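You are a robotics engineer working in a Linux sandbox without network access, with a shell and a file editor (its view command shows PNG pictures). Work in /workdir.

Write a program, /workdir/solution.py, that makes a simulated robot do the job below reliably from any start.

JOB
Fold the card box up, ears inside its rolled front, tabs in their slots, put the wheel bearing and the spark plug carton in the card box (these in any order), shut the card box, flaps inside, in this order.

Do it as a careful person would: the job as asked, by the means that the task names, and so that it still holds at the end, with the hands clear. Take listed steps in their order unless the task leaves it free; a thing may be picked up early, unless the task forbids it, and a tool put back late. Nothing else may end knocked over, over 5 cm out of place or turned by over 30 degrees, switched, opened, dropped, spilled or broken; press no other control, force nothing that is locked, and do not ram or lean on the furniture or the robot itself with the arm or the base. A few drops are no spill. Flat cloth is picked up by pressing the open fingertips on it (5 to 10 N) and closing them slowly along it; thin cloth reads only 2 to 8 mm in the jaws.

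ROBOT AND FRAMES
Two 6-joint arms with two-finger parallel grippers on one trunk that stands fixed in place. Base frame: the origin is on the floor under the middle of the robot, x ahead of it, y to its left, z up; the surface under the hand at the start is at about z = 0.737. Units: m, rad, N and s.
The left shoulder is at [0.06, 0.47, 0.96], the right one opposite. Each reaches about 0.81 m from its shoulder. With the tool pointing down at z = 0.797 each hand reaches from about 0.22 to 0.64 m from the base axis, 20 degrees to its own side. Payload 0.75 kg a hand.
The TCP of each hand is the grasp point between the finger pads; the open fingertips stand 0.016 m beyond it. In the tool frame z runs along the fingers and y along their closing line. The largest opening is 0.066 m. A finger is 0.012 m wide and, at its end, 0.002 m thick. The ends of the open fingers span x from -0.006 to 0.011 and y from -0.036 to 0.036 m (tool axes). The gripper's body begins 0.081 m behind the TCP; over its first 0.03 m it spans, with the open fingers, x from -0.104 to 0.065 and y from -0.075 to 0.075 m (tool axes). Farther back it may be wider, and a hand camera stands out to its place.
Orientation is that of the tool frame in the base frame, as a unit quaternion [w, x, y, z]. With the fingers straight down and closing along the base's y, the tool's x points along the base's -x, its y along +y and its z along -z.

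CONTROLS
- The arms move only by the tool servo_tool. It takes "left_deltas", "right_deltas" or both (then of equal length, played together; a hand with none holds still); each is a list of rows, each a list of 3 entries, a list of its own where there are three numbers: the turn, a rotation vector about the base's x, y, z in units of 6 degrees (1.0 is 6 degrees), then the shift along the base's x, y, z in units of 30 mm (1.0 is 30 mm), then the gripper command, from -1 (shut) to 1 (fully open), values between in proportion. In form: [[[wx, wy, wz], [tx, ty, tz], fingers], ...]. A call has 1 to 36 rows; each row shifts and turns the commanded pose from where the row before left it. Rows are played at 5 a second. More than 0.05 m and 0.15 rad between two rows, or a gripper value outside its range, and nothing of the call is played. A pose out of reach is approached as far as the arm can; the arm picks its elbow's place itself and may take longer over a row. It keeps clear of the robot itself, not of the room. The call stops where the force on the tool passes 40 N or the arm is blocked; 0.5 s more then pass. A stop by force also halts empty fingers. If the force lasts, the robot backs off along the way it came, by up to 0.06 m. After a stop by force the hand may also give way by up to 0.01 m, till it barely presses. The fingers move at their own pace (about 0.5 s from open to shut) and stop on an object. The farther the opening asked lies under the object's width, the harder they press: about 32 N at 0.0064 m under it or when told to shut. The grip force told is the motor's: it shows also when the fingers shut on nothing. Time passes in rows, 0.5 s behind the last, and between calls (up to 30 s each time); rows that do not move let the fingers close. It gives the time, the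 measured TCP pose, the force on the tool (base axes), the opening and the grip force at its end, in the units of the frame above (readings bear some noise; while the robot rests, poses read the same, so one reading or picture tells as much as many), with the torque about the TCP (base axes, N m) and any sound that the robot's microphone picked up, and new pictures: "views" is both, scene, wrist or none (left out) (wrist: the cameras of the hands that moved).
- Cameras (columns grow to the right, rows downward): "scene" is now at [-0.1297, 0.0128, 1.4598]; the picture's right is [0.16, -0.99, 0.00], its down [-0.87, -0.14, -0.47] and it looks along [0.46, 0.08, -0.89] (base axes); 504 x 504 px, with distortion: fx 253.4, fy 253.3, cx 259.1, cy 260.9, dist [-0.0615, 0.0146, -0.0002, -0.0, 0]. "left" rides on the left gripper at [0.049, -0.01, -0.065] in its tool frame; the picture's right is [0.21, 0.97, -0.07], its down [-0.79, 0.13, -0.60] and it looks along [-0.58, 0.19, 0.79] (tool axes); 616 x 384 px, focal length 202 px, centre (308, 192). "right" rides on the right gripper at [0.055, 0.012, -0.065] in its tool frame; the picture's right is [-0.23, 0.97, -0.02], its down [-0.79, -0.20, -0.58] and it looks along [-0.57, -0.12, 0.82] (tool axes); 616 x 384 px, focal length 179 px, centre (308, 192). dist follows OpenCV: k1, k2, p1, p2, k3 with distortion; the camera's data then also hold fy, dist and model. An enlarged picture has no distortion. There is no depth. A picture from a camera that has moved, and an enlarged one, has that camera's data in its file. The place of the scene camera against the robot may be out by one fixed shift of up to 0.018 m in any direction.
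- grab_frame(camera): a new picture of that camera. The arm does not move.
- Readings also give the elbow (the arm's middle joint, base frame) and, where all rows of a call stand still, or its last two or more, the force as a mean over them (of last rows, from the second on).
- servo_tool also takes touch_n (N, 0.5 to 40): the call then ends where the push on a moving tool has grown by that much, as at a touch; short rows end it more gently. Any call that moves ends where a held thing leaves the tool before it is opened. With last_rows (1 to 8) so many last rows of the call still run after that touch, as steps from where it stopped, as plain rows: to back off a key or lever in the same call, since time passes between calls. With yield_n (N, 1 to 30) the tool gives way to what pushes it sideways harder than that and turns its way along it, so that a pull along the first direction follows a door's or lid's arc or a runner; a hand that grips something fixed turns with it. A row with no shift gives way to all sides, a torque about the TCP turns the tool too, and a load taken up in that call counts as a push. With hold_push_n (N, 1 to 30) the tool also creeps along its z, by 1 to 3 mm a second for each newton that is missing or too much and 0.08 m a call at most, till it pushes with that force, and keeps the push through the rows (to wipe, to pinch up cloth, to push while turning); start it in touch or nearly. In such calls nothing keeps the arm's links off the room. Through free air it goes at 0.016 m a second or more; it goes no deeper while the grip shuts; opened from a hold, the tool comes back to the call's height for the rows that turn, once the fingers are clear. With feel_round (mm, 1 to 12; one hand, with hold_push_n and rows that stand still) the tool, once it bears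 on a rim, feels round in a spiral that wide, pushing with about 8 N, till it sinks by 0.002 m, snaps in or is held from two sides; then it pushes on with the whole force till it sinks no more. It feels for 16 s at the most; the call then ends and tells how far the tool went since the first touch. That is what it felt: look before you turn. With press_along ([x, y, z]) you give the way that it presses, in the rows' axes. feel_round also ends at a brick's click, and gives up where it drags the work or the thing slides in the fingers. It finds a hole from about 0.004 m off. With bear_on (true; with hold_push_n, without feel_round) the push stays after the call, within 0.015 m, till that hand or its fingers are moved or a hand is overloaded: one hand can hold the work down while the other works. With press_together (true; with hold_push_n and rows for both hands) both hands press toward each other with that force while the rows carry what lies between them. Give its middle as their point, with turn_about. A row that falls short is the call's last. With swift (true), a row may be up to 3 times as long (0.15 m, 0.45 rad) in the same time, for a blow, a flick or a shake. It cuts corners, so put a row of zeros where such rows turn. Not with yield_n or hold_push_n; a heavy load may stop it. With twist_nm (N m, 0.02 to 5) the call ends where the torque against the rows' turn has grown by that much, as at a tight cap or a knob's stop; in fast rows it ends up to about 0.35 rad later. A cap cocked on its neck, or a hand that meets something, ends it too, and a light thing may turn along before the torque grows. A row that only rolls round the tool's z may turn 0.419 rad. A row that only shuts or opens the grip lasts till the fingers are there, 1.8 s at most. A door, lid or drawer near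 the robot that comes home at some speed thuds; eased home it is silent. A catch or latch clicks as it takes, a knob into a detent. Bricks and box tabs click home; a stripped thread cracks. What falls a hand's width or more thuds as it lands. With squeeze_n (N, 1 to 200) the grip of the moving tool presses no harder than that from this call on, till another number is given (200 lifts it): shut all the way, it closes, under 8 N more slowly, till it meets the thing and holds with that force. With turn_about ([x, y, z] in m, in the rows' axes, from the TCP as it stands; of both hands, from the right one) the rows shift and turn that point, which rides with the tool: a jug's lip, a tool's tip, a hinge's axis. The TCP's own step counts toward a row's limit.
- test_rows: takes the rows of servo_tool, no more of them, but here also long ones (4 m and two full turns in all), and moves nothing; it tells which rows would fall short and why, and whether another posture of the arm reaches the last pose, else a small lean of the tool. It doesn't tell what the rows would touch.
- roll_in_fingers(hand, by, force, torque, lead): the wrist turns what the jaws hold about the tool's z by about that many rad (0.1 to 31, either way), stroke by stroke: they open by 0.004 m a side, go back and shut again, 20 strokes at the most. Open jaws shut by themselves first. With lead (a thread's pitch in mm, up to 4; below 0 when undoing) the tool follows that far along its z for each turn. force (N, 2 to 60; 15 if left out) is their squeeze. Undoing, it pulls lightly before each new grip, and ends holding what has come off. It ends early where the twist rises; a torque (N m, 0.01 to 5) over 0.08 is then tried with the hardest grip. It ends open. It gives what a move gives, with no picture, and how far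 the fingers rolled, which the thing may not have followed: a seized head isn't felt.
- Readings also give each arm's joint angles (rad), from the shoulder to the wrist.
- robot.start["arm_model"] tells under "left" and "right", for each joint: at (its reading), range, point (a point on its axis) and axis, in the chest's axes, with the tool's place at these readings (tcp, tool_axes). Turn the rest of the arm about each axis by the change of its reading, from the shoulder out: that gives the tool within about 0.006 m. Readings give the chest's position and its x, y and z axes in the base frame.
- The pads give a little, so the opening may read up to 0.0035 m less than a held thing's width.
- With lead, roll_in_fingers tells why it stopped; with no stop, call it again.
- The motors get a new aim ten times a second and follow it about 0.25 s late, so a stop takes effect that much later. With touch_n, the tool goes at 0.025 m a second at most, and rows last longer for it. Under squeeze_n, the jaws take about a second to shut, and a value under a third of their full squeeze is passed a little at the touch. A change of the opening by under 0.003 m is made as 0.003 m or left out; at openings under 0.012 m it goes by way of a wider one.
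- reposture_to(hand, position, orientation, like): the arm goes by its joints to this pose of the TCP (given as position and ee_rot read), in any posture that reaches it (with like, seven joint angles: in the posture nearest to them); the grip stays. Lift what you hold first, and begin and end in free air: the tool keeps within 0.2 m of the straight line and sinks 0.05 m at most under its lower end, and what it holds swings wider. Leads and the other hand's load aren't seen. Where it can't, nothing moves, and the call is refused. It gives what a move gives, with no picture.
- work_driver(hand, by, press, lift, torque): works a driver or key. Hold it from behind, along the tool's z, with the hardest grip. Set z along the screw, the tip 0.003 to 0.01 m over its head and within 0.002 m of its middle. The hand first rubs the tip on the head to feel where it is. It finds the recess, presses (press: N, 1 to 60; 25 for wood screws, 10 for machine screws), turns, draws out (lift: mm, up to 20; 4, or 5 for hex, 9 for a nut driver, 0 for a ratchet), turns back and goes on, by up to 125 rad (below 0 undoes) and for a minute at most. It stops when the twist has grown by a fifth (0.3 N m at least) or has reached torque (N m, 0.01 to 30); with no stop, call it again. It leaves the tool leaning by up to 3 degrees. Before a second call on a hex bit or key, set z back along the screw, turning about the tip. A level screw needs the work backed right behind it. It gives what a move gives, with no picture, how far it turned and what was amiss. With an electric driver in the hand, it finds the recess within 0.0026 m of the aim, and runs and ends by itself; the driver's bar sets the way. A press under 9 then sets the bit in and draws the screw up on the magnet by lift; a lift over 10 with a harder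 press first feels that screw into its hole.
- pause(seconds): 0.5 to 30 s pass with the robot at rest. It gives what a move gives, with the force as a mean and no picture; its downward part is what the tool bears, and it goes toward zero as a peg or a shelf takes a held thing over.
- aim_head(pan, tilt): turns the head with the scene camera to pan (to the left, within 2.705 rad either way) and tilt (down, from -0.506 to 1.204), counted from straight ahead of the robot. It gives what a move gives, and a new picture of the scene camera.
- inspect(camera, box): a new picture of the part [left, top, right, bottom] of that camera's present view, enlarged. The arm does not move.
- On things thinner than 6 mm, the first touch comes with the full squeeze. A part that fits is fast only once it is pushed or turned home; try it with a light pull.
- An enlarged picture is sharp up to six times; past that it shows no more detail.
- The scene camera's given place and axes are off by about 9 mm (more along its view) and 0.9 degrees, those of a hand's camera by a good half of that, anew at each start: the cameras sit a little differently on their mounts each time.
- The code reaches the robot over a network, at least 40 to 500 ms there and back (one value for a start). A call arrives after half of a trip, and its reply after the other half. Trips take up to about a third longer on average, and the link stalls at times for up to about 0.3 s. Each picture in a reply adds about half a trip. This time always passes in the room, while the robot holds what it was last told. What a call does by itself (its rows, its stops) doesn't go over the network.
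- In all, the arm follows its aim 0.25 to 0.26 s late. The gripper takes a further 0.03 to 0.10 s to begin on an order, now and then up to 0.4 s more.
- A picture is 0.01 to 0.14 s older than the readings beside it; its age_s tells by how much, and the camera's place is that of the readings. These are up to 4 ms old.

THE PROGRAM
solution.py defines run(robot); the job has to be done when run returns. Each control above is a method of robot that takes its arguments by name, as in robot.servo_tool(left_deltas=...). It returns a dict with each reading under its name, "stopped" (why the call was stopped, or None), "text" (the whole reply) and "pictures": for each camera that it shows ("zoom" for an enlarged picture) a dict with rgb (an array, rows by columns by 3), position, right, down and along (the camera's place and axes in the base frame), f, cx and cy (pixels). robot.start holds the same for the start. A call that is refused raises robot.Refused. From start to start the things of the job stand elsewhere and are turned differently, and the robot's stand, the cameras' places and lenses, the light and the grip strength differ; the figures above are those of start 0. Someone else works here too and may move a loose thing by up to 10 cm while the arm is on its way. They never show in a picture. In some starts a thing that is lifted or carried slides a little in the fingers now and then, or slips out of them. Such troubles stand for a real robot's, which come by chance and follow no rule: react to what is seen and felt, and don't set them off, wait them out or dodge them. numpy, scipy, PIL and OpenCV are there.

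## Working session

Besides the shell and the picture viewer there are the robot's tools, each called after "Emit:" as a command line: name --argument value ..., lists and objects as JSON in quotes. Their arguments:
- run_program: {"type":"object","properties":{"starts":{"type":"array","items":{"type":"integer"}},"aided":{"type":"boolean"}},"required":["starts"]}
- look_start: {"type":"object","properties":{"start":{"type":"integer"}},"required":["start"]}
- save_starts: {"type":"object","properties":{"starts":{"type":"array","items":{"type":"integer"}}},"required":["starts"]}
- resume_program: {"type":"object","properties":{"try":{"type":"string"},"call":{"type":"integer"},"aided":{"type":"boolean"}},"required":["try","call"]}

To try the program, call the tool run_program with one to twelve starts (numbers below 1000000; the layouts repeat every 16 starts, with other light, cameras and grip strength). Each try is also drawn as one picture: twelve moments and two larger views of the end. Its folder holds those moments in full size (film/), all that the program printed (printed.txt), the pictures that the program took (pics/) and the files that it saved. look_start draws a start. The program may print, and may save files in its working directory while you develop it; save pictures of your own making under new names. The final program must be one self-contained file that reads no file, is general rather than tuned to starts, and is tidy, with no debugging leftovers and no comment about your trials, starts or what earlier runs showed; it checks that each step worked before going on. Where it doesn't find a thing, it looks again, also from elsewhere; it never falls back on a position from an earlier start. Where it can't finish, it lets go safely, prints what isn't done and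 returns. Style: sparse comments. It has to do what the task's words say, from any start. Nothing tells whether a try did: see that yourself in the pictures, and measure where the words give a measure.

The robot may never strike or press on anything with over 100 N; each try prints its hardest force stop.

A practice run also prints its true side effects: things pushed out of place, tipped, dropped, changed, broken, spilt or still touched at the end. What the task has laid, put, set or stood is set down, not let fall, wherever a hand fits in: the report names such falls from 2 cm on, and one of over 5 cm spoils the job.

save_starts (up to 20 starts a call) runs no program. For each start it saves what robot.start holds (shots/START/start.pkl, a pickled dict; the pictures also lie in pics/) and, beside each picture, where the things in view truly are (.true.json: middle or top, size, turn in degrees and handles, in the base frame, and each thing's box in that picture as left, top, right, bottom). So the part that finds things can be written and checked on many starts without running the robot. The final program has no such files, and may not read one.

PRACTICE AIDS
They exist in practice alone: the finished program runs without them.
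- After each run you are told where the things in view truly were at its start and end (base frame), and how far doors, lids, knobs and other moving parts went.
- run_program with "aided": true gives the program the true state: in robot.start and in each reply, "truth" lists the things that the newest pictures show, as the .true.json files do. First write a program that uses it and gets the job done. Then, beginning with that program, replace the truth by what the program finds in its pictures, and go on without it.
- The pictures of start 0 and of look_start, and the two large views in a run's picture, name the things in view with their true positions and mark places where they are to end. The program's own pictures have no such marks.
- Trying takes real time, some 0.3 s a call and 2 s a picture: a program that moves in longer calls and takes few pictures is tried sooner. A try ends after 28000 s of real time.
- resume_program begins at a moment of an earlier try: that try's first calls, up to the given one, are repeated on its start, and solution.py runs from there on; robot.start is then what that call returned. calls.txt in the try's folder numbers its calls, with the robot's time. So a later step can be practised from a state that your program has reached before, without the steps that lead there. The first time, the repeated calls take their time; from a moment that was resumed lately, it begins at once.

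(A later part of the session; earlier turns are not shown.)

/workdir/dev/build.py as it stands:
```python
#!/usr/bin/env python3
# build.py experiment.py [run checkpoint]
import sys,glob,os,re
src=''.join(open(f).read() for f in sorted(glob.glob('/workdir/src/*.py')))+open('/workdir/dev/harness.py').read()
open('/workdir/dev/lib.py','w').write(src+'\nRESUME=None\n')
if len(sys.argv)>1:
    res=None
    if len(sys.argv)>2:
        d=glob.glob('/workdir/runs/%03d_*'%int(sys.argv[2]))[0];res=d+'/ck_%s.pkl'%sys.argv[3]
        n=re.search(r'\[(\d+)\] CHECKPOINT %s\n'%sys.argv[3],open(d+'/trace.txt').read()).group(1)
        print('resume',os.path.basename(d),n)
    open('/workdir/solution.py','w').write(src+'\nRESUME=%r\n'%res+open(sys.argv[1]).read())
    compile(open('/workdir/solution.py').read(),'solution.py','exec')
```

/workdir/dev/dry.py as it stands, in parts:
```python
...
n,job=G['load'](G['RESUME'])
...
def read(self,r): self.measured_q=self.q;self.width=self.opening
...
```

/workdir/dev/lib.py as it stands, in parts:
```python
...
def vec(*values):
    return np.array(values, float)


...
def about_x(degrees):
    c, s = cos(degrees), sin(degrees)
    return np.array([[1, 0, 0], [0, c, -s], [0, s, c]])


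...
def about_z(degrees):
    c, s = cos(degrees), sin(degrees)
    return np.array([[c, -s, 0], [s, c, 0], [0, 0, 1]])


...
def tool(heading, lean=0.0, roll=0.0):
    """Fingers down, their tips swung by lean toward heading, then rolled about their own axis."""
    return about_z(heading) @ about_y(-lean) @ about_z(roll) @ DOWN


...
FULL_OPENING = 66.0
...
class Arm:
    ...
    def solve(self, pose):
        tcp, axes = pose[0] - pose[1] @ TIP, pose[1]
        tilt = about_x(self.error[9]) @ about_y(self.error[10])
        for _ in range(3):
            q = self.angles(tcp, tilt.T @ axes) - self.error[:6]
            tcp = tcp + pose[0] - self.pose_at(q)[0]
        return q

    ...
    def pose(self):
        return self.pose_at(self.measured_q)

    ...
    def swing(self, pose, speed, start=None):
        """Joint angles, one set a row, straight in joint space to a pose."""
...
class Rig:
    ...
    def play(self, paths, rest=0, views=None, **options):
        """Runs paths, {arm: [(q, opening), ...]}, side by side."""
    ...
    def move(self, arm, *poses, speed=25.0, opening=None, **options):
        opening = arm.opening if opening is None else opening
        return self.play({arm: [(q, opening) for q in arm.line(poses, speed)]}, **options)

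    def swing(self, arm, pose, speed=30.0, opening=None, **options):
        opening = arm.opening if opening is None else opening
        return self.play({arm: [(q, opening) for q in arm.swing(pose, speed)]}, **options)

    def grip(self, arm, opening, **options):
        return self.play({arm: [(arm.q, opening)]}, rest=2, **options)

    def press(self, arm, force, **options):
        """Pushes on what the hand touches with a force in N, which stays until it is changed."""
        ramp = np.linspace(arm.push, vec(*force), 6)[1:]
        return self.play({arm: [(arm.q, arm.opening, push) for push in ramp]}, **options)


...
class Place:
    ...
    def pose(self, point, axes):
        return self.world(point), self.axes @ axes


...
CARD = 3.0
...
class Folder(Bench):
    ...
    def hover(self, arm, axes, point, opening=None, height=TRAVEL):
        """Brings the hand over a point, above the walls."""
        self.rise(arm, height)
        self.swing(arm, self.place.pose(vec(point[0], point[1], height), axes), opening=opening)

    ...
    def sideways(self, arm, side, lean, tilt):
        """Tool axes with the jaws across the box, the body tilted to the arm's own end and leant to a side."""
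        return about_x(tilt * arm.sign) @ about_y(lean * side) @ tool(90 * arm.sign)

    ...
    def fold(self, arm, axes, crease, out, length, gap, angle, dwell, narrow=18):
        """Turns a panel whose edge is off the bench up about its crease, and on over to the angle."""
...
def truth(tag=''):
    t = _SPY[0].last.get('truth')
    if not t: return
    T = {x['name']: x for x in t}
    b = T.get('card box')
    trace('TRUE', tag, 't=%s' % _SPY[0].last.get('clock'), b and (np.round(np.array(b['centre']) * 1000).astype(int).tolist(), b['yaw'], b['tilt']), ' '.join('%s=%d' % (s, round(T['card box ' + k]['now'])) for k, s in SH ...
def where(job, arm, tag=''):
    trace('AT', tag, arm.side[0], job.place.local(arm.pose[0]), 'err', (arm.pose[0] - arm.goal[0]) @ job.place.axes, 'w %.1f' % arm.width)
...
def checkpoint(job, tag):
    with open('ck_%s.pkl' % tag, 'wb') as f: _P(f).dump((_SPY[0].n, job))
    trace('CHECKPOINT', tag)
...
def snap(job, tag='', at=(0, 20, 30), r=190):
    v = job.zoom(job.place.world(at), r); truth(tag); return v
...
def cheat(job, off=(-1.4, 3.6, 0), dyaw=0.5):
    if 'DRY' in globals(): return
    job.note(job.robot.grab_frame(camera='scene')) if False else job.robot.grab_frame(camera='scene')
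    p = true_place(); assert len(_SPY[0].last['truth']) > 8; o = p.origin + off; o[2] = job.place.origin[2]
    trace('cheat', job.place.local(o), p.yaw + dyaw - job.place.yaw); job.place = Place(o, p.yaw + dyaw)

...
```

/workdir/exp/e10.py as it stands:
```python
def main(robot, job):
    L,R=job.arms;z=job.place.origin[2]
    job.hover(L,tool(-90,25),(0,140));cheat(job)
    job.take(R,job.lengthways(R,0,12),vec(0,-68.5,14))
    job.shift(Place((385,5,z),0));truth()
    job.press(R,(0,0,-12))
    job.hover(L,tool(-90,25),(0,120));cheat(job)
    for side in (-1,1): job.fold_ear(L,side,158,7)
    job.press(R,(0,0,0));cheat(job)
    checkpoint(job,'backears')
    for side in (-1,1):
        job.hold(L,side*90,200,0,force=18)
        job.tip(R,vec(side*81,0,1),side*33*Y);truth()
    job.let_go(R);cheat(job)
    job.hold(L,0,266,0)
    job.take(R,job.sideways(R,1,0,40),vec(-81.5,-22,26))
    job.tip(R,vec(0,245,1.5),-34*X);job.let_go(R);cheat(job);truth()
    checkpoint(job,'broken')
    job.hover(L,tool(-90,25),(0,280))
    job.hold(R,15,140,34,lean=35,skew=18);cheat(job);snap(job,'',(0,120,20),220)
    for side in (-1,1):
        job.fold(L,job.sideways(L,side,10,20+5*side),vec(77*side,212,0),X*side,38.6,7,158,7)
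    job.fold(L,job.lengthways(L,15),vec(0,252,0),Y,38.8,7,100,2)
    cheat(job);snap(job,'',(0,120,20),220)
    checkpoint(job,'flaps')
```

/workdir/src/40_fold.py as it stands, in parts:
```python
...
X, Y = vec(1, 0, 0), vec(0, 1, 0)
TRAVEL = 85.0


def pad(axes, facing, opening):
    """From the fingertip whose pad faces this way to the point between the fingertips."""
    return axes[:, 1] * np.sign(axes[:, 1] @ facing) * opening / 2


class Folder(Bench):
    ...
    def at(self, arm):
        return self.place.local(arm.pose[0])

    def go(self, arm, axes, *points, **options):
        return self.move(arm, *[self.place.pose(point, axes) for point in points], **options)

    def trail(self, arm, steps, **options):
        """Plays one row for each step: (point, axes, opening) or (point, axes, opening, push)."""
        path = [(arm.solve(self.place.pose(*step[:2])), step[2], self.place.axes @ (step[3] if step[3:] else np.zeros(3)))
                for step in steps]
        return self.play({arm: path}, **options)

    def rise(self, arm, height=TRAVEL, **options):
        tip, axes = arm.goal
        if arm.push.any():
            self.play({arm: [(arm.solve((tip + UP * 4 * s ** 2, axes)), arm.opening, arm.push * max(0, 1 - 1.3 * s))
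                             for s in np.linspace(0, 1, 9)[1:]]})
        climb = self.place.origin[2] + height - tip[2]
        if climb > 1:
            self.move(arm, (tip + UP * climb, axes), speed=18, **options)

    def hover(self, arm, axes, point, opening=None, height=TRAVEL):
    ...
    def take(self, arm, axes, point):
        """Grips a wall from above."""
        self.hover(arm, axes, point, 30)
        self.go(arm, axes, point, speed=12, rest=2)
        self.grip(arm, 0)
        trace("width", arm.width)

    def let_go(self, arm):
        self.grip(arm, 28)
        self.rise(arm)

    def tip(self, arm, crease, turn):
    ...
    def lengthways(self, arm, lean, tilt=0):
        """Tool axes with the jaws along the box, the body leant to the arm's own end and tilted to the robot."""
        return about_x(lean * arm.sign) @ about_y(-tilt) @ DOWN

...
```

```bash
cd /workdir && cat src/20_see.py src/30_base.py exp/e1.py
```

```text
# ---------------------------------------------------------------- cameras

class View:
    """A picture without distortion, with its camera's place."""

    def __init__(self, picture):
        self.rgb = np.asarray(picture["rgb"])
        self.f = float(picture["f"])
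        self.centre = vec(picture["cx"], picture["cy"]) - 0.5
        self.position = 1000 * np.array(picture["position"], float)
        axes = np.column_stack([picture["right"], picture["down"], picture["along"]])
        self.axes = Rotation.from_matrix(axes).as_matrix()

    def project(self, points):
        local = (points - self.position) @ self.axes
        return local[..., :2] / np.maximum(local[..., 2:], 1e-3) * self.f + self.centre

    def on_level(self, pixels, z):
        flat = (np.asarray(pixels, float) - self.centre) / self.f
        rays = np.concatenate([flat, np.ones(flat.shape[:-1] + (1,))], -1) @ self.axes.T
        return self.position + rays * (z - self.position[2]) / rays[..., 2:]

    def holds(self, pixels, margin=4):
        size = vec(self.rgb.shape[1], self.rgb.shape[0])
        return np.all((pixels > margin) & (pixels < size - 1 - margin), -1)

    def from_above(self, xs, ys, z):
        """The picture laid on a level grid: rows go with xs, columns with ys."""
        x, y = np.meshgrid(xs, ys, indexing="ij")
        pixels = self.project(np.stack([x, y, np.full(x.shape, z)], -1)).astype(np.float32)
        return cv2.remap(self.rgb, pixels[..., 0], pixels[..., 1], cv2.INTER_LINEAR, borderMode=cv2.BORDER_REPLICATE)


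class Place:
    """Where the box stands: the middle of its bottom on the bench, and its turn."""

    def __init__(self, origin, yaw):
        self.origin, self.yaw = np.array(origin, float), float(yaw)
        self.axes = about_z(yaw)

    def world(self, points):
        return np.asarray(points, float) @ self.axes.T + self.origin

    def local(self, points):
        return (np.asarray(points, float) - self.origin) @ self.axes

    def pose(self, point, axes):
        return self.world(point), self.axes @ axes


# ---------------------------------------------------------------- the flat blank
# Box axes: x along the front wall, y from the front to the lid, z up from the bench.

CARD = 3.0
HALF_OUTLINE = np.array([
    (0, 290.8), (60.1, 290.8), (71.1, 252), (76.8, 252), (76.8, 244.4), (115.6, 229.1), (115.6, 168.9), (108, 153),
    (100.1, 140.8), (91.4, 131.7), (83.8, 126.7), (76.8, 125.5), (76.8, 119.5), (80.3, 119.5), (83.7, 122.8),
    (116.3, 122.8), (126.1, 102.9), (126.1, 68), (127.8, 68), (127.8, -68), (126, -68), (126, -107.7),
    (115.7, -127.1), (83.7, -127.1), (81.8, -119.4), (77.9, -119.4), (74.9, -170.9), (61.4, -170.9), (60, -173.8),
    (29, -173.8), (27.3, -170.9), (0, -170.9)])
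OUTLINE = np.vstack([HALF_OUTLINE[:-1], (HALF_OUTLINE * (-1, 1))[:0:-1]])


def edge_points(corners, step=4.0, skip=()):
    """Points along the sides of a polygon, with their outward normals."""
    points, normals = [], []
    x, y = corners.T
    sense = np.sign(np.sum(x * np.roll(y, -1) - y * np.roll(x, -1)))
    for side, (a, b) in enumerate(zip(corners, np.roll(corners, -1, 0))):
        length = np.linalg.norm(b - a)
        if length < 8.5 or side in skip:
            continue
        along, count = (b - a) / length, int((length - 3) / step) + 1
        points += [a + along * (2 + (length - 4) * (i + 0.5) / count) for i in range(count)]
        normals += [sense * vec(along[1], -along[0])] * count
    return np.pad(points, ((0, 0), (0, 1))), np.pad(normals, ((0, 0), (0, 1)))


RIM, RIM_NORMALS = edge_points(OUTLINE)
RIM[:, 2] = CARD


def spot_blank(view, bench):
    """Rough place of the blank, from the contrast along its outline."""
    step, half = 4.0, 70
    xs, ys = np.arange(0, 860, step), np.arange(-400, 700, step)
    top = view.from_above(xs, ys, bench).astype(np.float32)
    warmth = np.log(np.maximum(top[..., 0] + top[..., 1] - top[..., 2], 0) + 30)
    middle, best = vec(0, 58, 0), (-np.inf, None)
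    for yaw in range(-180, 180, 3):
        corners = (np.pad(OUTLINE, ((0, 0), (0, 1))) - middle) @ about_z(yaw).T / step + half
        shape = np.zeros((2 * half + 1,) * 2, np.float32)
        cv2.fillPoly(shape, [np.round(corners[:, 1::-1] * 16).astype(np.int32)], 1.0, shift=4)
        shape -= cv2.GaussianBlur(shape, (0, 0), 2.5)
        score = cv2.filter2D(warmth, -1, shape / shape[shape > 0].sum())
        i, j = np.unravel_index(score.argmax(), score.shape)
        if score[i, j] > best[0]:
            best = score[i, j], Place(vec(xs[i], ys[j], bench) - about_z(yaw) @ middle, yaw)
    return best[1] if best[0] > 0.3 else None


def find_rim(view, place, reach):
    """The light-to-dark steps near the blank's outline: model points, their pixels and the edge normals."""
    light = cv2.GaussianBlur(view.rgb[..., :2].mean(-1).astype(np.float32), (0, 0), 0.7)
    pixels = view.project(place.world(RIM))
    along = view.project(place.world(RIM + np.cross(RIM_NORMALS, UP))) - pixels
    normals = np.column_stack([along[:, 1], -along[:, 0]]) / (np.linalg.norm(along, axis=1)[:, None] + 1e-9)
    offsets = np.arange(-reach - 3, reach + 3.01, 0.5)
    lines = pixels[:, None] + normals[:, None] * offsets[:, None]
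    profile = map_coordinates(light, [lines[..., 1], lines[..., 0]], order=1, mode="nearest")
    fall = profile[:, :-2] - profile[:, 2:]
    k, rows = fall[:, 5:-5].argmax(1) + 5, np.arange(len(pixels))
    a, b, c = fall[rows, k - 1], fall[rows, k], fall[rows, k + 1]
    offset = offsets[k + 1] + 0.25 * (a - c) / np.minimum(a - 2 * b + c, -1e-6)
    inner, outer = profile[rows, k - 4], profile[rows, k + 6]
    good = view.holds(pixels) & (np.abs(offset) < reach) & (inner > 1.25 * outer) & (inner > 60)
    return RIM[good], (pixels + normals * offset[:, None])[good], normals[good]


def align_view(view, place, reaches):
    """Corrects the camera's place until the blank's outline fits; returns the edge points that agree."""
    for reach in reaches:
        points, pixels, normals = find_rim(view, place, reach)
        if len(points) < 30:
            return points[:0], pixels[:0], normals[:0]
        position, axes = view.position, view.axes

        def misfit(x):
            view.position, view.axes = position + 5 * x[:3], turned(x[3:]) @ axes
            return np.append(np.sum((view.project(place.world(points)) - pixels) * normals, 1), 0.03 * reach * x)

        found = least_squares(misfit, np.zeros(6), loss="cauchy", f_scale=max(reach / 8, 0.3))
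        good = np.abs(misfit(found.x)[:-6]) < 0.8
    return points[good], pixels[good], normals[good]


def place_hand_view(view, arm, q, error):
    tcp, axes = arm.true_tcp(q, error)
    view.position = tcp + axes @ (arm.mount[0] + error[13:16])
    view.axes = axes @ turned(error[16:19]) @ arm.mount[1]
    view.f = arm.focal * (1 + error[19])


def calibrate(arms, shots, place):
    """Fits the errors of the arms and the blank's place to the shots: (arm, q, view, edge points)."""
    size = len(Arm.SPREAD)

    def unpack(x):
        errors = {arm: x[4 + i * size:4 + (i + 1) * size] * Arm.SPREAD for i, arm in enumerate(arms)}
        return Place(place.origin + 5 * x[:3], place.yaw + x[3]), errors

    def misfit(x):
        there, errors = unpack(x)
        parts = []
        for arm, q, view, (points, pixels, normals) in shots:
            place_hand_view(view, arm, q, errors[arm])
            parts.append(np.sum((view.project(there.world(points)) - pixels) * normals, 1))
        return np.concatenate(parts + [2.0 * x[4:]])

    found = least_squares(misfit, np.concatenate([np.zeros(4)] + [arm.error / Arm.SPREAD for arm in arms]), xtol=1e-5)
    there, errors = unpack(found.x)
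    for arm in arms:
        arm.error = errors[arm]
    return there, float(np.std(misfit(found.x)[:-len(arms) * size]))


# ---------------------------------------------------------------- looking and calibrating

NOMINAL_BENCH = 742.0
# Tilt about the way from the shoulder, tilt along it, roll and height of the hand for the calibration pictures.
SURVEY = [(0, 10, 0, 170), (22, 5, 45, 120), (10, 25, 90, 130), (-18, 5, 75, 90), (0, 30, 0, 75),
          (18, 5, -75, 90), (-10, 25, -90, 130), (-22, 5, -45, 120), (0, -12, 0, 110)]


class Bench(Rig):
    """The robot with what it has measured of itself and of the box."""

    def __init__(self, robot):
        super().__init__(robot)
        self.place = None
        self.scene_fix = np.zeros(3), np.eye(3)
        for arm in self.arms:
            view = View(robot.start["pictures"][arm.side])
            tcp, axes = arm.tcp(arm.measured_q)
            arm.mount, arm.focal = (axes.T @ (view.position - tcp), axes.T @ view.axes), view.f

    def parking(self, arm):
        return vec(330, 60 - 400 * arm.sign, 1000), tool(20 * arm.sign)

    def aim_head(self, pan=0.15, tilt=0.95):
        self.head = self.note(self.robot.aim_head(pan=pan, tilt=tilt))["pictures"]["scene"]

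    def zoom(self, point, radius):
        """An enlarged scene picture round a point."""
        head = View(self.head)
        local = (point - head.position - self.scene_fix[0]) @ (self.scene_fix[1] @ head.axes)
        lens = np.array([[head.f, 0, self.head["cx"]], [0, self.head.get("fy", head.f), self.head["cy"]], [0, 0, 1]])
        u, v = cv2.projectPoints(local[None], np.zeros(3), np.zeros(3), lens,
                                 np.array(self.head.get("dist", np.zeros(5)), float))[0].ravel()
        side = len(head.rgb)
        half = int(np.clip(head.f * radius / local[2], side / 12, side / 2))
        u, v = (int(np.clip(c, half, side - half)) for c in (u, v))
        reply = self.robot.inspect(camera="scene", box=[u - half, v - half, u + half, v + half])
        view = View(reply["pictures"]["zoom"])
        view.position, view.axes = view.position + self.scene_fix[0], self.scene_fix[1] @ view.axes
        return view

    def hand_view(self, arm, reply=None):
        reply = reply or self.robot.grab_frame(camera=arm.side)
        view = View(reply["pictures"][arm.side])
        place_hand_view(view, arm, arm.measured_q, arm.error)
        return view

    def survey_pose(self, arm, sideways, forward, roll, height):
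        target = self.place.world((0, 40 - 70 * arm.sign, 0))
        way = unit((target - arm.shoulder) * (1, 1, 0))
        axes = turned(way * sideways) @ tool(np.degrees(np.arctan2(way[1], way[0])), forward, roll)
        sight = axes @ vec(-0.3, 0, 0.95)
        tip = target + sight * (height + 80) / sight[2] - axes @ (arm.mount[0] - TIP)
        tip[2] = max(tip[2], target[2] + 70)
        body = tip[0] - 130 * axes[0, 2]
        tip[0] += np.clip(body, 270, 460) - body
        while arm.solve((tip, axes))[2] < 45:
            tip -= 10 * way
        return tip, axes

    def survey(self, stations):
        """Calibrates arms and cameras on the flat blank."""
        shots = []
        for arm in self.arms:
            lags = []
            for station in stations:
                reply = self.move(arm, self.survey_pose(arm, *station), speed=30, rest=2, views="wrist")
                view = self.hand_view(arm, reply)
                edges = align_view(view, self.place, (40, 25, 12, 5, 3, 2))
                if len(edges[0]) > 70:
                    shots.append((arm, arm.measured_q, view, edges))
                lags.append((arm.way, arm.measured_q - arm.q))
                trace("shot", arm.side, len(edges[0]), arm.way, (arm.measured_q - arm.q).round(2))
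            self.move(arm, self.parking(arm), speed=35)
        self.place, scatter = calibrate(self.arms, shots, self.place)
        trace("calibrated", self.place.origin, self.place.yaw, scatter, *[arm.error.round(2) for arm in self.arms])

    def align_scene(self, view):
        position, axes = view.position, view.axes
        rough = spot_blank(view, self.place.origin[2])
        turn = about_z(self.place.yaw - rough.yaw)
        view.position, view.axes = self.place.origin + turn @ (position - rough.origin), turn @ axes
        edges = align_view(view, self.place, (12, 6, 3, 2, 2))
        self.scene_fix = self.scene_fix[0] + view.position - position, view.axes @ axes.T @ self.scene_fix[1]
        trace("scene", len(edges[0]), self.scene_fix[0], turn_of(self.scene_fix[1]))
def main(robot, job):
    job = Bench(robot)
    for arm in job.arms: job.reposture(arm, job.parking(arm))
    job.aim_head()
    view = job.zoom(vec(400, 100, NOMINAL_BENCH), 400)
    job.place = spot_blank(view, NOMINAL_BENCH)
    trace(job.place.origin, job.place.yaw); truth()
    job.survey(SURVEY)
    job.align_scene(job.zoom(job.place.world((0, 58, 0)), 290))
    checkpoint(job, 'cal')
```

```bash
cd /workdir && sed -i 's/job.sideways(L,side,10,20+5\*side)/job.sideways(L,side,10,12+10*side)/; s/job.hold(R,15,140,34,lean=35,skew=18)/job.hold(R,-10,136,34,lean=38,skew=18)/' exp/e10.py && python3 dev/build.py exp/e10.py 36 rolled && python3 dev/dry.py
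```

```text
resume 036_start12 184
![257] go<land<fold rows 6 gap (14, 17, 14) plate 24 table 18 xmax 433 l sh<20 el>128 wr 22..24 roll -24..-23 dq 0
![258] move<go<fold rows 6 gap (12, 17, 14) plate 25 table 18 xmax 433 l sh<21 el>126 wr 23..23 roll -25..-23 dq 0
![259] trail<fold rows 13 gap (12, 17, 14) plate 32 table 18 xmax 433 l sh<21 el>126 wr 23..25 roll -26..-24 dq 0
![260] trail<fold rows 13 gap (15, 17, 17) plate 40 table 18 xmax 433 l sh<19 el>124 wr 25..28 roll -30..-26 dq 0
![261] trail<fold rows 36 gap (-12, 17, 17) plate 57 table 18 xmax 433 l sh<22 el>120 wr 27..29 roll -34..-30 dq 0
![262] trail<fold rows 12 gap (-12, 17, 17) plate 76 table 18 xmax 433 l sh<22 el>120 wr 27..27 roll -34..-34 dq 0
![263] trail<fold rows 8 gap (-12, 17, 17) plate 59 table 18 xmax 433 l sh<22 el>120 wr 27..29 roll -34..-30 dq 0
![264] move<rise<fold rows 4 gap (17, 17, 17) plate 67 table 18 xmax 433 l sh<15 el>122 wr 31..39 roll -34..-31 dq 2
![265] hover<land<fold rows 7 gap (13, 17, 17) plate 103 table 18 xmax 580 l sh<35 el>81 wr 43..66 roll -82..-41 dq 6
dry done, 257 s
```

```bash
cd /workdir && sed -i 's/job.sideways(L,side,10,12+10\*side)/job.sideways(L,side,10,4+4*side)@about_z(180)/; s/job.hold(R,-10,136,34,lean=38,skew=18)/job.hold(R,0,142,34,lean=33,skew=5)/; s/Place((385,5,z),0)/Place((385,-15,z),0)/' exp/e10.py && python3 dev/build.py exp/e10.py 36 rolled && python3 dev/dry.py
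```

```text
resume 036_start12 184
![265] hover<land<fold rows 6 gap (-15, 18, 17) plate 121 table 27 xmax 579 l sh<39 el>72 wr 47..73 roll 113..142 dq 7
![281] trail<fold rows 23 gap (17, 10, 17) plate 127 table 27 xmax 500 l sh<24 el>113 wr 35..36 roll 11..12 dq 0
![282] trail<fold rows 8 gap (17, 10, 17) plate 127 table 27 xmax 500 l sh<24 el>113 wr 35..36 roll 9..12 dq 0
dry done, 262 s
```

```bash
cd /workdir && python3 - <<'E'
s=open('exp/e10.py').read()
s=s.replace("""        job.fold(L,job.sideways(L,side,10,4+4*side)@about_z(180),vec(77*side,212,0),X*side,38.6,7,158,7)
""","""        ax=job.sideways(L,side,10,8+6*side)@about_z(180)
        job.hover(L,ax,(90*side,250))
        job.fold(L,ax,vec(77*side,214,0),X*side,38.6,7,158,7)
        job.hover(L,ax,(70*side,260))
""").replace("lean=33","lean=36")
open('exp/e10.py','w').write(s)
E
python3 dev/build.py exp/e10.py 36 rolled && python3 dev/dry.py
```

```text
resume 036_start12 184
dry done, 266 s
```

Emit:
resume_program --try "036_start12" --call 184 --aided true

```text
start 12: the program ran to its end; ended at 711 s after 111 calls; force stops 0; side effects: parts box lid is still touched; picture: runs/037_start12/film.png
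truly, at the start (base frame, m): card box middle [0.394, 0.09, 0.749], turned -7.0 degrees; wheel bearing middle [0.288, -0.126, 0.756], turned -68.0 degrees; card box inside top [0.395, 0.092, 0.751], turned -7.0 degrees; spark plug carton middle [0.56, -0.132, 0.758], turned -9.0 degrees; card box left side middle [0.29, 0.104, 0.749], turned to -0.0 degrees (shut 90.0, open 0.0); card box left back ear middle [0.302, 0.198, 0.749], turned to 0.0 degrees (shut 90.0, open 0.0); card box back wall middle [0.407, 0.185, 0.749], turned to -0.0 degrees (shut 90.0, open 0.0); card box left front ear middle [0.277, 0.007, 0.749], turned to -0.0 degrees (shut 90.0, open 0.0); card box front wall middle [0.382, -0.005, 0.749], turned to -0.0 degrees (shut 90.0, open 0.0); card box wall top middle [0.379, -0.032, 0.749], turned to -0.0 degrees (shut 90.0, open 0.0); card box inner wall middle [0.375, -0.059, 0.749], turned to 0.0 degrees (shut 90.0, open 0.0); card box right side middle [0.499, 0.076, 0.749], turned to -0.0 degrees (shut 90.0, open 0.0); card box left lid wing middle [0.324, 0.29, 0.749], turned to 0.0 degrees (shut 90.0, open 0.0); card box lid middle [0.418, 0.275, 0.749], turned to -0.0 degrees (shut 90.0, open 0.0); card box right back ear middle [0.511, 0.171, 0.749], turned to 0.0 degrees (shut 90.0, open 0.0); card box right front ear middle [0.487, -0.02, 0.749], turned to -0.0 degrees (shut 90.0, open 0.0)
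truly, at the end (base frame, m): card box middle [0.385, -0.02, 0.749], turned 1.0 degrees; wheel bearing middle [0.288, -0.126, 0.756], turned -68.0 degrees; card box inside top [0.385, -0.018, 0.751], turned 1.0 degrees; spark plug carton middle [0.56, -0.132, 0.758], turned -9.0 degrees; card box back wall middle [0.384, 0.076, 0.749], turned to -0.1 degrees (shut 90.0, open 0.0); card box lid middle [0.383, 0.166, 0.749], turned to 0.1 degrees (shut 90.0, open 0.0); card box lid flap middle [0.382, 0.243, 0.766], turned to 58.2 degrees (shut 90.0, open 0.0); card box right back ear middle [0.438, 0.048, 0.773], turned to 92.1 degrees (shut 90.0, open 0.0); card box left back ear middle [0.329, 0.046, 0.774], turned to 93.8 degrees (shut 90.0, open 0.0); card box right lid wing middle [0.456, 0.17, 0.767], turned to 101.5 degrees (shut 90.0, open 0.0); card box left lid wing middle [0.307, 0.168, 0.767], turned to 94.0 degrees (shut 90.0, open 0.0); card box right side middle [0.466, -0.019, 0.774], turned to 90.2 degrees (shut 90.0, open 0.0); card box left side middle [0.303, -0.021, 0.774], turned to 89.6 degrees (shut 90.0, open 0.0); card box inner wall middle [0.385, -0.085, 0.775], turned to 98.2 degrees (shut 90.0, open 0.0); card box wall top middle [0.385, -0.089, 0.798], turned to 80.9 degrees (shut 90.0, open 0.0); card box front wall middle [0.385, -0.092, 0.774], turned to 89.5 degrees (shut 90.0, open 0.0)
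truly, parts that move: card box left side turns from 90 (shut) to 0 (open) degrees: -0 at the start, -0 to 90.3 on the way, 89.6 at the end; card box left back ear turns from 90 (shut) to 0 (open) degrees: 0 at the start, -14.8 to 159.4 on the way, 93.8 at the end; card box back wall turns from 90 (shut) to 0 (open) degrees: -0 at the start, -1.5 to 1.8 on the way, -0.1 at the end; card box left front ear turns from 90 (shut) to 0 (open) degrees: -0 at the start, -0 to 92 on the way, 89.6 at the end; card box front wall turns from 90 (shut) to 0 (open) degrees: -0 at the start, -0 to 90.6 on the way, 89.5 at the end; card box wall top turns from 90 (shut) to 0 (open) degrees: -0 at the start, -0 to 97.7 on the way, 80.9 at the end; card box inner wall turns from 90 (shut) to 0 (open) degrees: 0 at the start, 0 to 109.3 on the way, 98.2 at the end; card box right side turns from 90 (shut) to 0 (open) degrees: -0 at the start, -0 to 90.3 on the way, 90.2 at the end
```

```bash
cd /workdir && ./t
```

```text
/workdir/runs/037_start12 04_14:25
188 cheat -2.6 1.5 0.  -0.18
191 width 8.40
193  385 -19 749 0.0 0 nS=90 fS=90 nFE=90 fFE=90 FW=90 WT=81 IW=100
196 cheat -1.1 -0.3 0.  0.37
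201 ear in 17.9 385 -19 749 0.0 0 nS=90 fS=90 nFE=90 fFE=90 nBE=159 fBE=-13 FW=90 WT=81 IW=100
204 ear 385 -19 749 0.0 0 nS=90 fS=90 nFE=90 fFE=90 nBE=94 fBE=-13 FW=90 WT=81 IW=100
209 ear in 18.6 385 -19 749 0.0 0 nS=90 fS=90 nFE=90 fFE=90 nBE=94 fBE=158 FW=90 WT=81 IW=100
212 ear 385 -19 749 0.0 0 nS=90 fS=90 nFE=90 fFE=90 nBE=94 fBE=93 FW=90 WT=81 IW=99
214 cheat 0.1 0.2 0.  -0.21
214 CHECKPOINT backears
218 AT hold l -88.1 197. 6.7 err  1.9 -3. 2.7 w 0.0
219 tilted 372 -19 792 0.0 30 nS=90 fS=90 nFE=90 fFE=90 nBE=94 FW=90 WT=81 IW=99 nW=30
223  385 -17 752 0.0 2 nS=90 fS=90 nFE=90 fFE=90 nBE=94 fBE=93 FW=90 WT=81 IW=99 nW=13
228 AT hold l  92.4 197.9 5.7 err  2.4 -2.1 1.7 w 0.0
229 tilted 398 -17 793 0.0 31 nS=90 fS=90 nFE=90 fFE=90 fBE=93 FW=90 WT=81 IW=99 fW=31
233  387 -19 752 0.0 2 nS=90 fS=90 nFE=90 fFE=90 nBE=94 fBE=93 FW=90 WT=81 IW=99 fW=13
236 cheat  1.8 -1. 0.  0.51
241 AT hold l  2.5 262.8 6.5 err  2.5 -3.2 2.5 w 0.0
244 width 1.90
245 tilted 387 21 888 0.0 34 nS=90 nFE=90 fFE=90 nBE=94 FW=90 WT=81 IW=98 LID=3 nW=13 fW=13 FL=32
252 cheat -1.1 2.1 0.  0.76
252  386 -17 749 1.0 0 nS=90 nFE=90 fFE=90 nBE=94 FW=90 WT=81 IW=98 nW=13 fW=13 FL=15
252 CHECKPOINT broken
258 AT hold r  1.4 142.6 5.4 err 1.4 0.6 1.4 w 33.8
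259 cheat -0.9 -1.1 0.  0.05
260  385 -19 749 1.0 0 nS=90 fS=90 nBE=94 fBE=92 FW=90 WT=81 IW=98 nW=13 fW=13 FL=15
264 landed -1.4 -1. 0.9
265 AT under l -83.2 211. 6.7 err -0.6 -3.2 -0.1 w 60.0
266 AT 30 l -81. 210.6 15.  err -1.1 -3.6 -0.8 w 61.6
266  385 -19 749 1.0 0 nS=90 fS=90 nBE=94 fBE=92 FW=90 WT=81 IW=98 nW=22 fW=13 FL=15
267 AT 80 l -66. 208.6 34.5 err  2.6 -5.5 1.6 w 30.8
267  385 -20 749 0.0 0 nS=90 fS=90 nBE=94 fBE=92 FW=90 WT=81 IW=98 nW=79 fW=13 FL=15
269 AT 158 l -42. 211.1 13.7 err  0.2 -2.9 -2.4 w 18.6
269  385 -20 749 0.0 0 nS=90 fS=90 nBE=94 fBE=92 FW=90 WT=81 IW=98 nW=158 fW=13 FL=15
271 folded 385 -20 749 0.0 0 nS=90 fS=90 nBE=94 fBE=92 FW=90 WT=81 IW=98 nW=94 fW=13 FL=15
276 landed  0.6 -1.9 0.9
277 AT under l  87. 213.2 8.3 err  4.4 -2.1 1.7 w 60.4
278 AT 30 l  84.1 213.2 18.6 err  4.2 -2.1 3.  w 60.8
278  385 -20 749 0.0 0 nS=90 fS=90 nBE=94 fBE=92 FW=90 WT=81 IW=98 nW=94 fW=29 FL=15
279 AT 80 l  67.1 212.9 33.3 err -1.5 -1.7 0.4 w 31.2
279  385 -20 749 1.0 0 nS=90 fS=90 nBE=94 fBE=92 FW=90 WT=81 IW=98 nW=94 fW=85 FL=15
281 AT 158 l  37.8 214. 10.9 err -4.3 -0.3 -5.1 w 18.6
281  385 -20 749 1.0 0 nS=90 fS=90 nBE=94 fBE=92 FW=90 WT=81 IW=98 nW=94 fW=171 FL=15
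283 folded 385 -20 749 1.0 0 nS=90 fS=90 nBE=94 fBE=92 FW=90 WT=81 IW=98 nW=94 fW=102 FL=15
287 landed -0.7 -2.7 0.5
288 AT under l  0.4 256.7 8.5 err  0.4 -1.1 -0.5 w 60.8
289 AT 30 l  1.8 252.6 17.6 err  1.8 -2.2 -0.5 w 61.2
289  385 -20 749 1.0 0 nS=90 fS=90 nBE=94 fBE=92 FW=90 WT=81 IW=98 nW=94 fW=102 FL=29
290 AT 80 l  1.7 241. 33.1 err  1.7 -3. -0.8 w 30.8
290  385 -20 749 1.0 0 nS=90 fS=90 nBE=94 fBE=92 FW=90 WT=81 IW=98 nW=94 fW=102 FL=81
291 AT 100 l  1.1 233.4 33.  err  1.1 -6.4 0.  w 19.0
291  385 -20 749 1.0 0 nS=90 fS=90 nBE=94 fBE=92 FW=90 WT=81 IW=98 nW=94 fW=102 FL=107
293 folded 385 -20 749 1.0 0 nS=90 fS=90 nBE=94 fBE=92 FW=90 WT=81 IW=98 nW=94 fW=102 FL=58
294 cheat -0.5 -1.3 0.  -0.51
295  385 -20 749 1.0 0 nS=90 fS=90 nBE=94 fBE=92 FW=90 WT=81 IW=98 nW=94 fW=102 FL=58
295 CHECKPOINT flaps
295 end 385 -20 749 1.0 0 nS=90 fS=90 nBE=94 fBE=92 FW=90 WT=81 IW=98 nW=94 fW=102 FL=58
```

```bash
cd /workdir && ./sh 2 2 1
```

```text
(no output)
```

View /workdir/v/a.png

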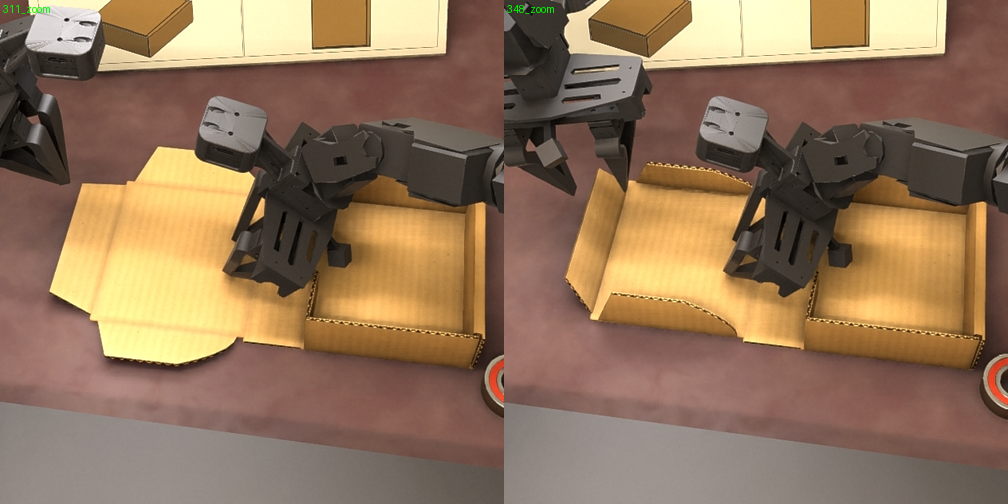

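```bash
cd /workdir && python3 - <<'E'
s=open('src/40_fold.py').read()
s=s.replace('''    def trail(self, arm, steps, **options):
        """Plays one row for each step: (point, axes, opening) or (point, axes, opening, push)."""
        path = [(arm.solve(self.place.pose(*step[:2])), step[2], self.place.axes @ (step[3] if step[3:] else np.zeros(3)))
                for step in steps]
        return self.play({arm: path}, **options)
''','''    def path(self, arm, steps):
        """One row for each step: (point, axes, opening) or (point, axes, opening, push)."""
        return [(arm.solve(self.place.pose(*step[:2])), step[2], self.place.axes @ (step[3] if step[3:] else np.zeros(3)))
                for step in steps]

    def trail(self, arm, steps, **options):
        return self.play({arm: self.path(arm, steps)}, **options)
''')
s=s.replace('''        self.hover(arm, axes, point, 30)
        self.go(arm, axes, point, speed=12, rest=2)
        self.grip(arm, 0)''','''        above = point - 30 * axes[:, 2]
        self.hover(arm, axes, above, 30)
        self.go(arm, axes, above, point, speed=12, rest=2)
        self.grip(arm, 0)''')
s=s.replace('''        self.grip(arm, 28)
        self.rise(arm)
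''','''        if arm.push.any():
            self.press(arm, (0, 0, 0))
        self.grip(arm, 28)
        tip, axes = arm.goal
        self.move(arm, (tip - 30 * axes[:, 2], axes), speed=15)
        self.rise(arm)
''')
s+='''
    def lift_lid(self):
        """Breaks the back wall's crease by lifting the lid at its flap."""
        arm, axes = self.left, self.lengthways(self.left, 30)
        point = vec(0, 252, 1.5) - 18 * axes[:, 2]
        self.take(arm, axes, point)
        steps = [(BACK_CREASE + about_x(a) @ (point - BACK_CREASE), about_x(a) @ axes, 0) for a in np.linspace(0, 45, 19)]
        self.trail(arm, steps, rest=8)
        truth("lifted")
        self.trail(arm, steps[:7:-1])
        self.let_go(arm)
        truth("lifted")

    def behind_lid(self, back, lid, along, lean=35):
        """The step that sets the left hand's upper fingertip on the lid's outside, at given angles of the creases."""
        axes = self.lengthways(self.left, lean)
        tip = BACK_CREASE + about_x(back) @ (48.5 * Y + about_x(lid) @ vec(0, along, -CARD))
        return tip + pad(axes, Y, FULL_OPENING), axes, FULL_OPENING
'''
s=s.replace("TRAVEL = 85.0\n","TRAVEL = 85.0\nBACK_CREASE = vec(0, 72, 1.5)\n")
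open('src/40_fold.py','w').write(s)
E
cat > exp/e11.py <<'E'
def main(robot, job):
    L,R=job.arms
    job.rise(R)
    job.take(R,job.sideways(R,1,0,42),vec(-81.5,-22,28));cheat(job)
    job.press(R,(0,0,-10))
    job.lift_lid()
    ax=tool(-90,45)
    st=lambda b,l,s:(BACK_CREASE+about_x(b)@(48.5*Y+about_x(l)@vec(0,s,-5)),ax,44)
    job.hover(L,ax,(0,290),44,130)
    job.go(L,ax,(0,280,35),st(11,0,118)[0],speed=15)
    job.trail(L,[st(b,0,np.interp(b,(11,60),(118,108))) for b in np.linspace(11,90,24)],rest=2);truth('up')
    job.trail(L,[st(90,l,108+l/10) for l in np.linspace(0,35,10)],rest=25);truth('over')
    job.trail(L,[st(90-50*s,35-22*s,111) for s in np.linspace(0,1,14)]);truth('back')
    job.let_go(R);cheat(job);snap(job,'',(0,80,60),220)
    checkpoint(job,'raised')
    ar=tool(90,42)
    job.hover(R,ar,(0,-92),44)
    job.go(R,ar,(0,-92,36),(0,-78,36),speed=10)
    s0=job.behind_lid(40,13,100)
    job.go(L,ax,job.at(L)+40*Y)
    job.swing(L,job.place.pose(s0[0]+30*Y,s0[1]),opening=66)
    job.go(L,s0[1],s0[0])
    job.trail(L,[job.behind_lid(40+50*s,13+17*s,100-48*s) for s in np.linspace(0,1,20)]);truth('a')
    job.trail(L,[job.behind_lid(90,l,np.interp(l,(30,65),(52,57))) for l in np.linspace(30,65,12)],rest=3);truth('b');where(job,L)
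    snap(job,'',(0,20,60),160)
    checkpoint(job,'ajar')
E
python3 dev/build.py exp/e11.py 37 flaps && python3 dev/dry.py
```

```text
resume 037_start12 295
dry done, 79 s
```

Emit:
resume_program --try "037_start12" --call 295 --aided true

```text
start 12: the program ran to its end; ended at 793 s after 34 calls; force stops 0; side effects: parts box front is still touched; parts box lid is still touched; picture: runs/038_start12/film.png
truly, at the start (base frame, m): card box middle [0.394, 0.09, 0.749], turned -7.0 degrees; wheel bearing middle [0.288, -0.126, 0.756], turned -68.0 degrees; card box inside top [0.395, 0.092, 0.751], turned -7.0 degrees; spark plug carton middle [0.56, -0.132, 0.758], turned -9.0 degrees; card box left side middle [0.29, 0.104, 0.749], turned to -0.0 degrees (shut 90.0, open 0.0); card box left back ear middle [0.302, 0.198, 0.749], turned to 0.0 degrees (shut 90.0, open 0.0); card box back wall middle [0.407, 0.185, 0.749], turned to -0.0 degrees (shut 90.0, open 0.0); card box left front ear middle [0.277, 0.007, 0.749], turned to -0.0 degrees (shut 90.0, open 0.0); card box front wall middle [0.382, -0.005, 0.749], turned to -0.0 degrees (shut 90.0, open 0.0); card box wall top middle [0.379, -0.032, 0.749], turned to -0.0 degrees (shut 90.0, open 0.0); card box inner wall middle [0.375, -0.059, 0.749], turned to 0.0 degrees (shut 90.0, open 0.0); card box right side middle [0.499, 0.076, 0.749], turned to -0.0 degrees (shut 90.0, open 0.0); card box left lid wing middle [0.324, 0.29, 0.749], turned to 0.0 degrees (shut 90.0, open 0.0); card box lid middle [0.418, 0.275, 0.749], turned to -0.0 degrees (shut 90.0, open 0.0); card box right back ear middle [0.511, 0.171, 0.749], turned to 0.0 degrees (shut 90.0, open 0.0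); card box right front ear middle [0.487, -0.02, 0.749], turned to -0.0 degrees (shut 90.0, open 0.0)
truly, at the end (base frame, m): card box middle [0.386, -0.028, 0.749], turned 0.0 degrees; wheel bearing middle [0.288, -0.126, 0.756], turned -68.0 degrees; card box inside top [0.386, -0.026, 0.751], turned 0.0 degrees; spark plug carton middle [0.56, -0.132, 0.758], turned -9.0 degrees; card box wall top middle [0.386, -0.097, 0.798], turned to 80.9 degrees (shut 90.0, open 0.0); card box front wall middle [0.386, -0.1, 0.774], turned to 89.6 degrees (shut 90.0, open 0.0); card box inner wall middle [0.386, -0.093, 0.775], turned to 98.2 degrees (shut 90.0, open 0.0); card box back wall middle [0.386, 0.043, 0.774], turned to 90.6 degrees (shut 90.0, open 0.0); card box lid middle [0.386, -0.015, 0.831], turned to 59.6 degrees (shut 90.0, open 0.0); card box lid flap middle [0.386, -0.09, 0.854], turned to 58.0 degrees (shut 90.0, open 0.0); card box right front ear middle [0.438, -0.097, 0.773], turned to 89.6 degrees (shut 90.0, open 0.0); card box left front ear middle [0.333, -0.097, 0.774], turned to 89.6 degrees (shut 90.0, open 0.0); card box right back ear middle [0.44, 0.039, 0.773], turned to 92.2 degrees (shut 90.0, open 0.0); card box left back ear middle [0.331, 0.038, 0.774], turned to 93.8 degrees (shut 90.0, open 0.0); card box right lid wing middle [0.459, -0.026, 0.817], turned to 101.4 degrees (shut 90.0, open 0.0); card box left lid wing middle [0.31, -0.026, 0.816], turned to 94.0 degrees (shut 90.0, open 0.0)
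truly, parts that move: card box left side turns from 90 (shut) to 0 (open) degrees: -0 at the start, -0 to 90.3 on the way, 89.5 at the end; card box left back ear turns from 90 (shut) to 0 (open) degrees: 0 at the start, -14.8 to 159.4 on the way, 93.8 at the end; card box back wall turns from 90 (shut) to 0 (open) degrees: -0 at the start, -1.5 to 90.6 on the way, 90.6 at the end; card box left front ear turns from 90 (shut) to 0 (open) degrees: -0 at the start, -0 to 89.6 on the way, 89.6 at the end; card box front wall turns from 90 (shut) to 0 (open) degrees: -0 at the start, -0 to 90 on the way, 89.6 at the end; card box wall top turns from 90 (shut) to 0 (open) degrees: -0 at the start, -0 to 81.1 on the way, 80.9 at the end; card box inner wall turns from 90 (shut) to 0 (open) degrees: 0 at the start, 0 to 99.6 on the way, 98.2 at the end; card box right side turns from 90 (shut) to 0 (open) degrees: -0 at the start, -0 to 90.2 on the way, 90.2 at the end
```

```bash
cd /workdir && ./t; ./sh 2 2 1
```

```text
/workdir/runs/038_start12 04_14:34
300 width 1.90
301 cheat  1.5 -0.7 0.  0.51
305 width 1.90
306 lifted 386 -21 750 1.0 0 nS=90 fS=90 fFE=90 nBE=94 FW=90 WT=81 IW=98 BW=36 LID=13 nW=94 fW=102 FL=56
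309 lifted 385 -21 750 1.0 0 nS=90 fS=90 fFE=90 nBE=94 FW=90 WT=81 IW=98 BW=12 nW=94 fW=102 FL=58
313 up 386 -24 749 -1.0 0 nS=90 fFE=90 nBE=94 fBE=92 FW=90 WT=81 IW=98 BW=82 LID=10 nW=94 fW=102 FL=58
314 over 386 -24 749 -1.0 0 nS=90 fFE=90 nBE=94 fBE=92 FW=90 WT=81 IW=98 BW=91 LID=32 nW=94 fW=101 FL=58
315 back 386 -24 749 -1.0 0 nS=90 fS=90 fFE=90 nBE=94 FW=90 WT=81 IW=98 BW=46 LID=15 nW=94 fW=101 FL=58
320 cheat -1.4 -3.2 0.  -0.98
321  385 -24 749 0.0 0 nS=90 fFE=90 nBE=94 fBE=92 FW=90 WT=81 IW=98 BW=46 LID=15 nW=94 fW=101 FL=58
321 CHECKPOINT raised
327 a 385 -28 749 0.0 0 fS=90 fFE=90 nBE=94 fBE=92 FW=90 WT=81 IW=98 BW=91 LID=23 nW=94 fW=101 FL=58
328 b 386 -28 749 0.0 0 fS=90 fFE=90 nBE=94 fBE=92 FW=90 WT=81 IW=98 BW=91 LID=60 nW=94 fW=101 FL=58
328 AT  l  4.8 47. 58.5 err  4.8 -1.6 0.6 w 65.7
329  386 -28 749 0.0 0 nFE=90 fFE=90 nBE=94 fBE=92 FW=90 WT=81 IW=98 BW=91 LID=60 nW=94 fW=101 FL=58
329 CHECKPOINT ajar
329 end 386 -28 749 0.0 0 nFE=90 fFE=90 nBE=94 fBE=92 FW=90 WT=81 IW=98 BW=91 LID=60 nW=94 fW=101 FL=58
```

View /workdir/v/a.png

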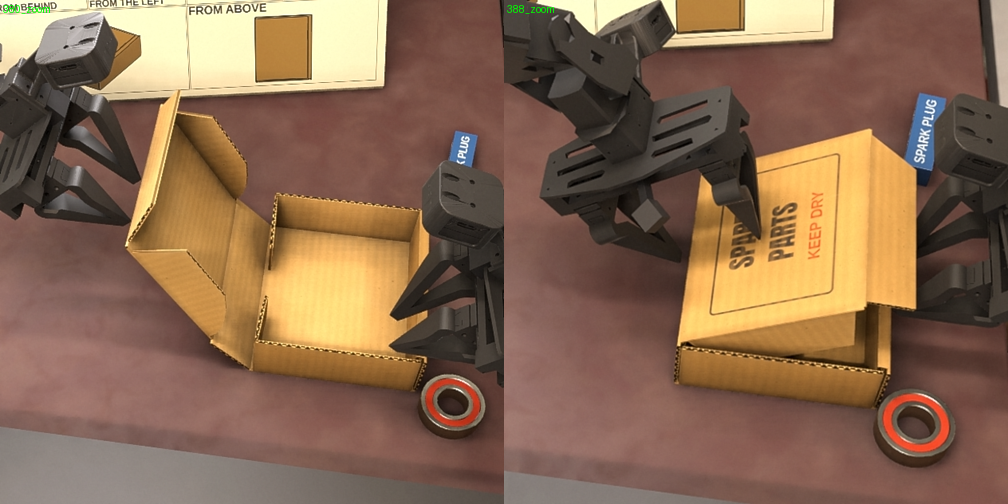

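```bash
cd /workdir && cat > exp/e12.py <<'E'
def main(robot, job):
    L,R=job.arms
    ar=tool(90,42)
    cheat(job)
    def lstep(lid):
        lean=np.interp(lid,(63,76,86),(35,20,9))
        axes=job.lengthways(L,lean)
        tip=vec(0,73,np.interp(lid,(63,86),(38,44)))
        return tip+pad(axes,-Y,66),axes,66
    def rstep(lid,flap,f=0):
        p=vec(0,72,50)+about_x(90+lid)@(131.5*Y+about_x(flap)@vec(0,19,-1.5))
        return p-vec(0,3.7,3.3),ar,44,f*about_x(90+lid+flap)[:,2]
    job.go(L,lstep(64)[1],lstep(64)[0],speed=2,rest=2);truth();where(job,L)
    job.go(R,ar,(0,-100,50),(0,-100,112),(0,-72,108),speed=12)
    job.trail(R,[rstep(64,f,np.interp(f,(58,100),(0,5))) for f in np.linspace(35,104,16)],rest=2);truth('in');where(job,R);snap(job,'',(0,0,60),140)
    ls=np.linspace(64,76.5,10)
    job.play({L:job.path(L,[lstep(l) for l in ls]),R:job.path(R,[rstep(l,np.interp(l,(64,73,76.5),(104,102,97)),5) for l in ls])},rest=2);truth('down');where(job,R);where(job,L)
    snap(job,'',(0,0,60),140)
    checkpoint(job,'tucked')
    job.press(R,(0,0,0))
    job.go(R,ar,(0,-80,70),(0,-75,105),(0,-45,100),speed=10);truth('off')
    job.go(R,ar,(0,-45,88),(0,-48,56),speed=3,rest=2);truth('pressed');where(job,R)
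    job.press(R,(0,0,-12),rest=25);truth('pressed');where(job,R)
    job.rise(R,110);truth('R off')
    job.go(L,lstep(76.5)[1],job.at(L)+vec(0,12,8),job.at(L)+vec(0,30,60),speed=6,rest=10);truth('L off')
    robot.pause(seconds=20)
    snap(job,'',(0,0,60),140)
E
python3 dev/build.py exp/e12.py 38 ajar && python3 dev/dry.py
```

```text
resume 038_start12 329
dry done, 37 s
```

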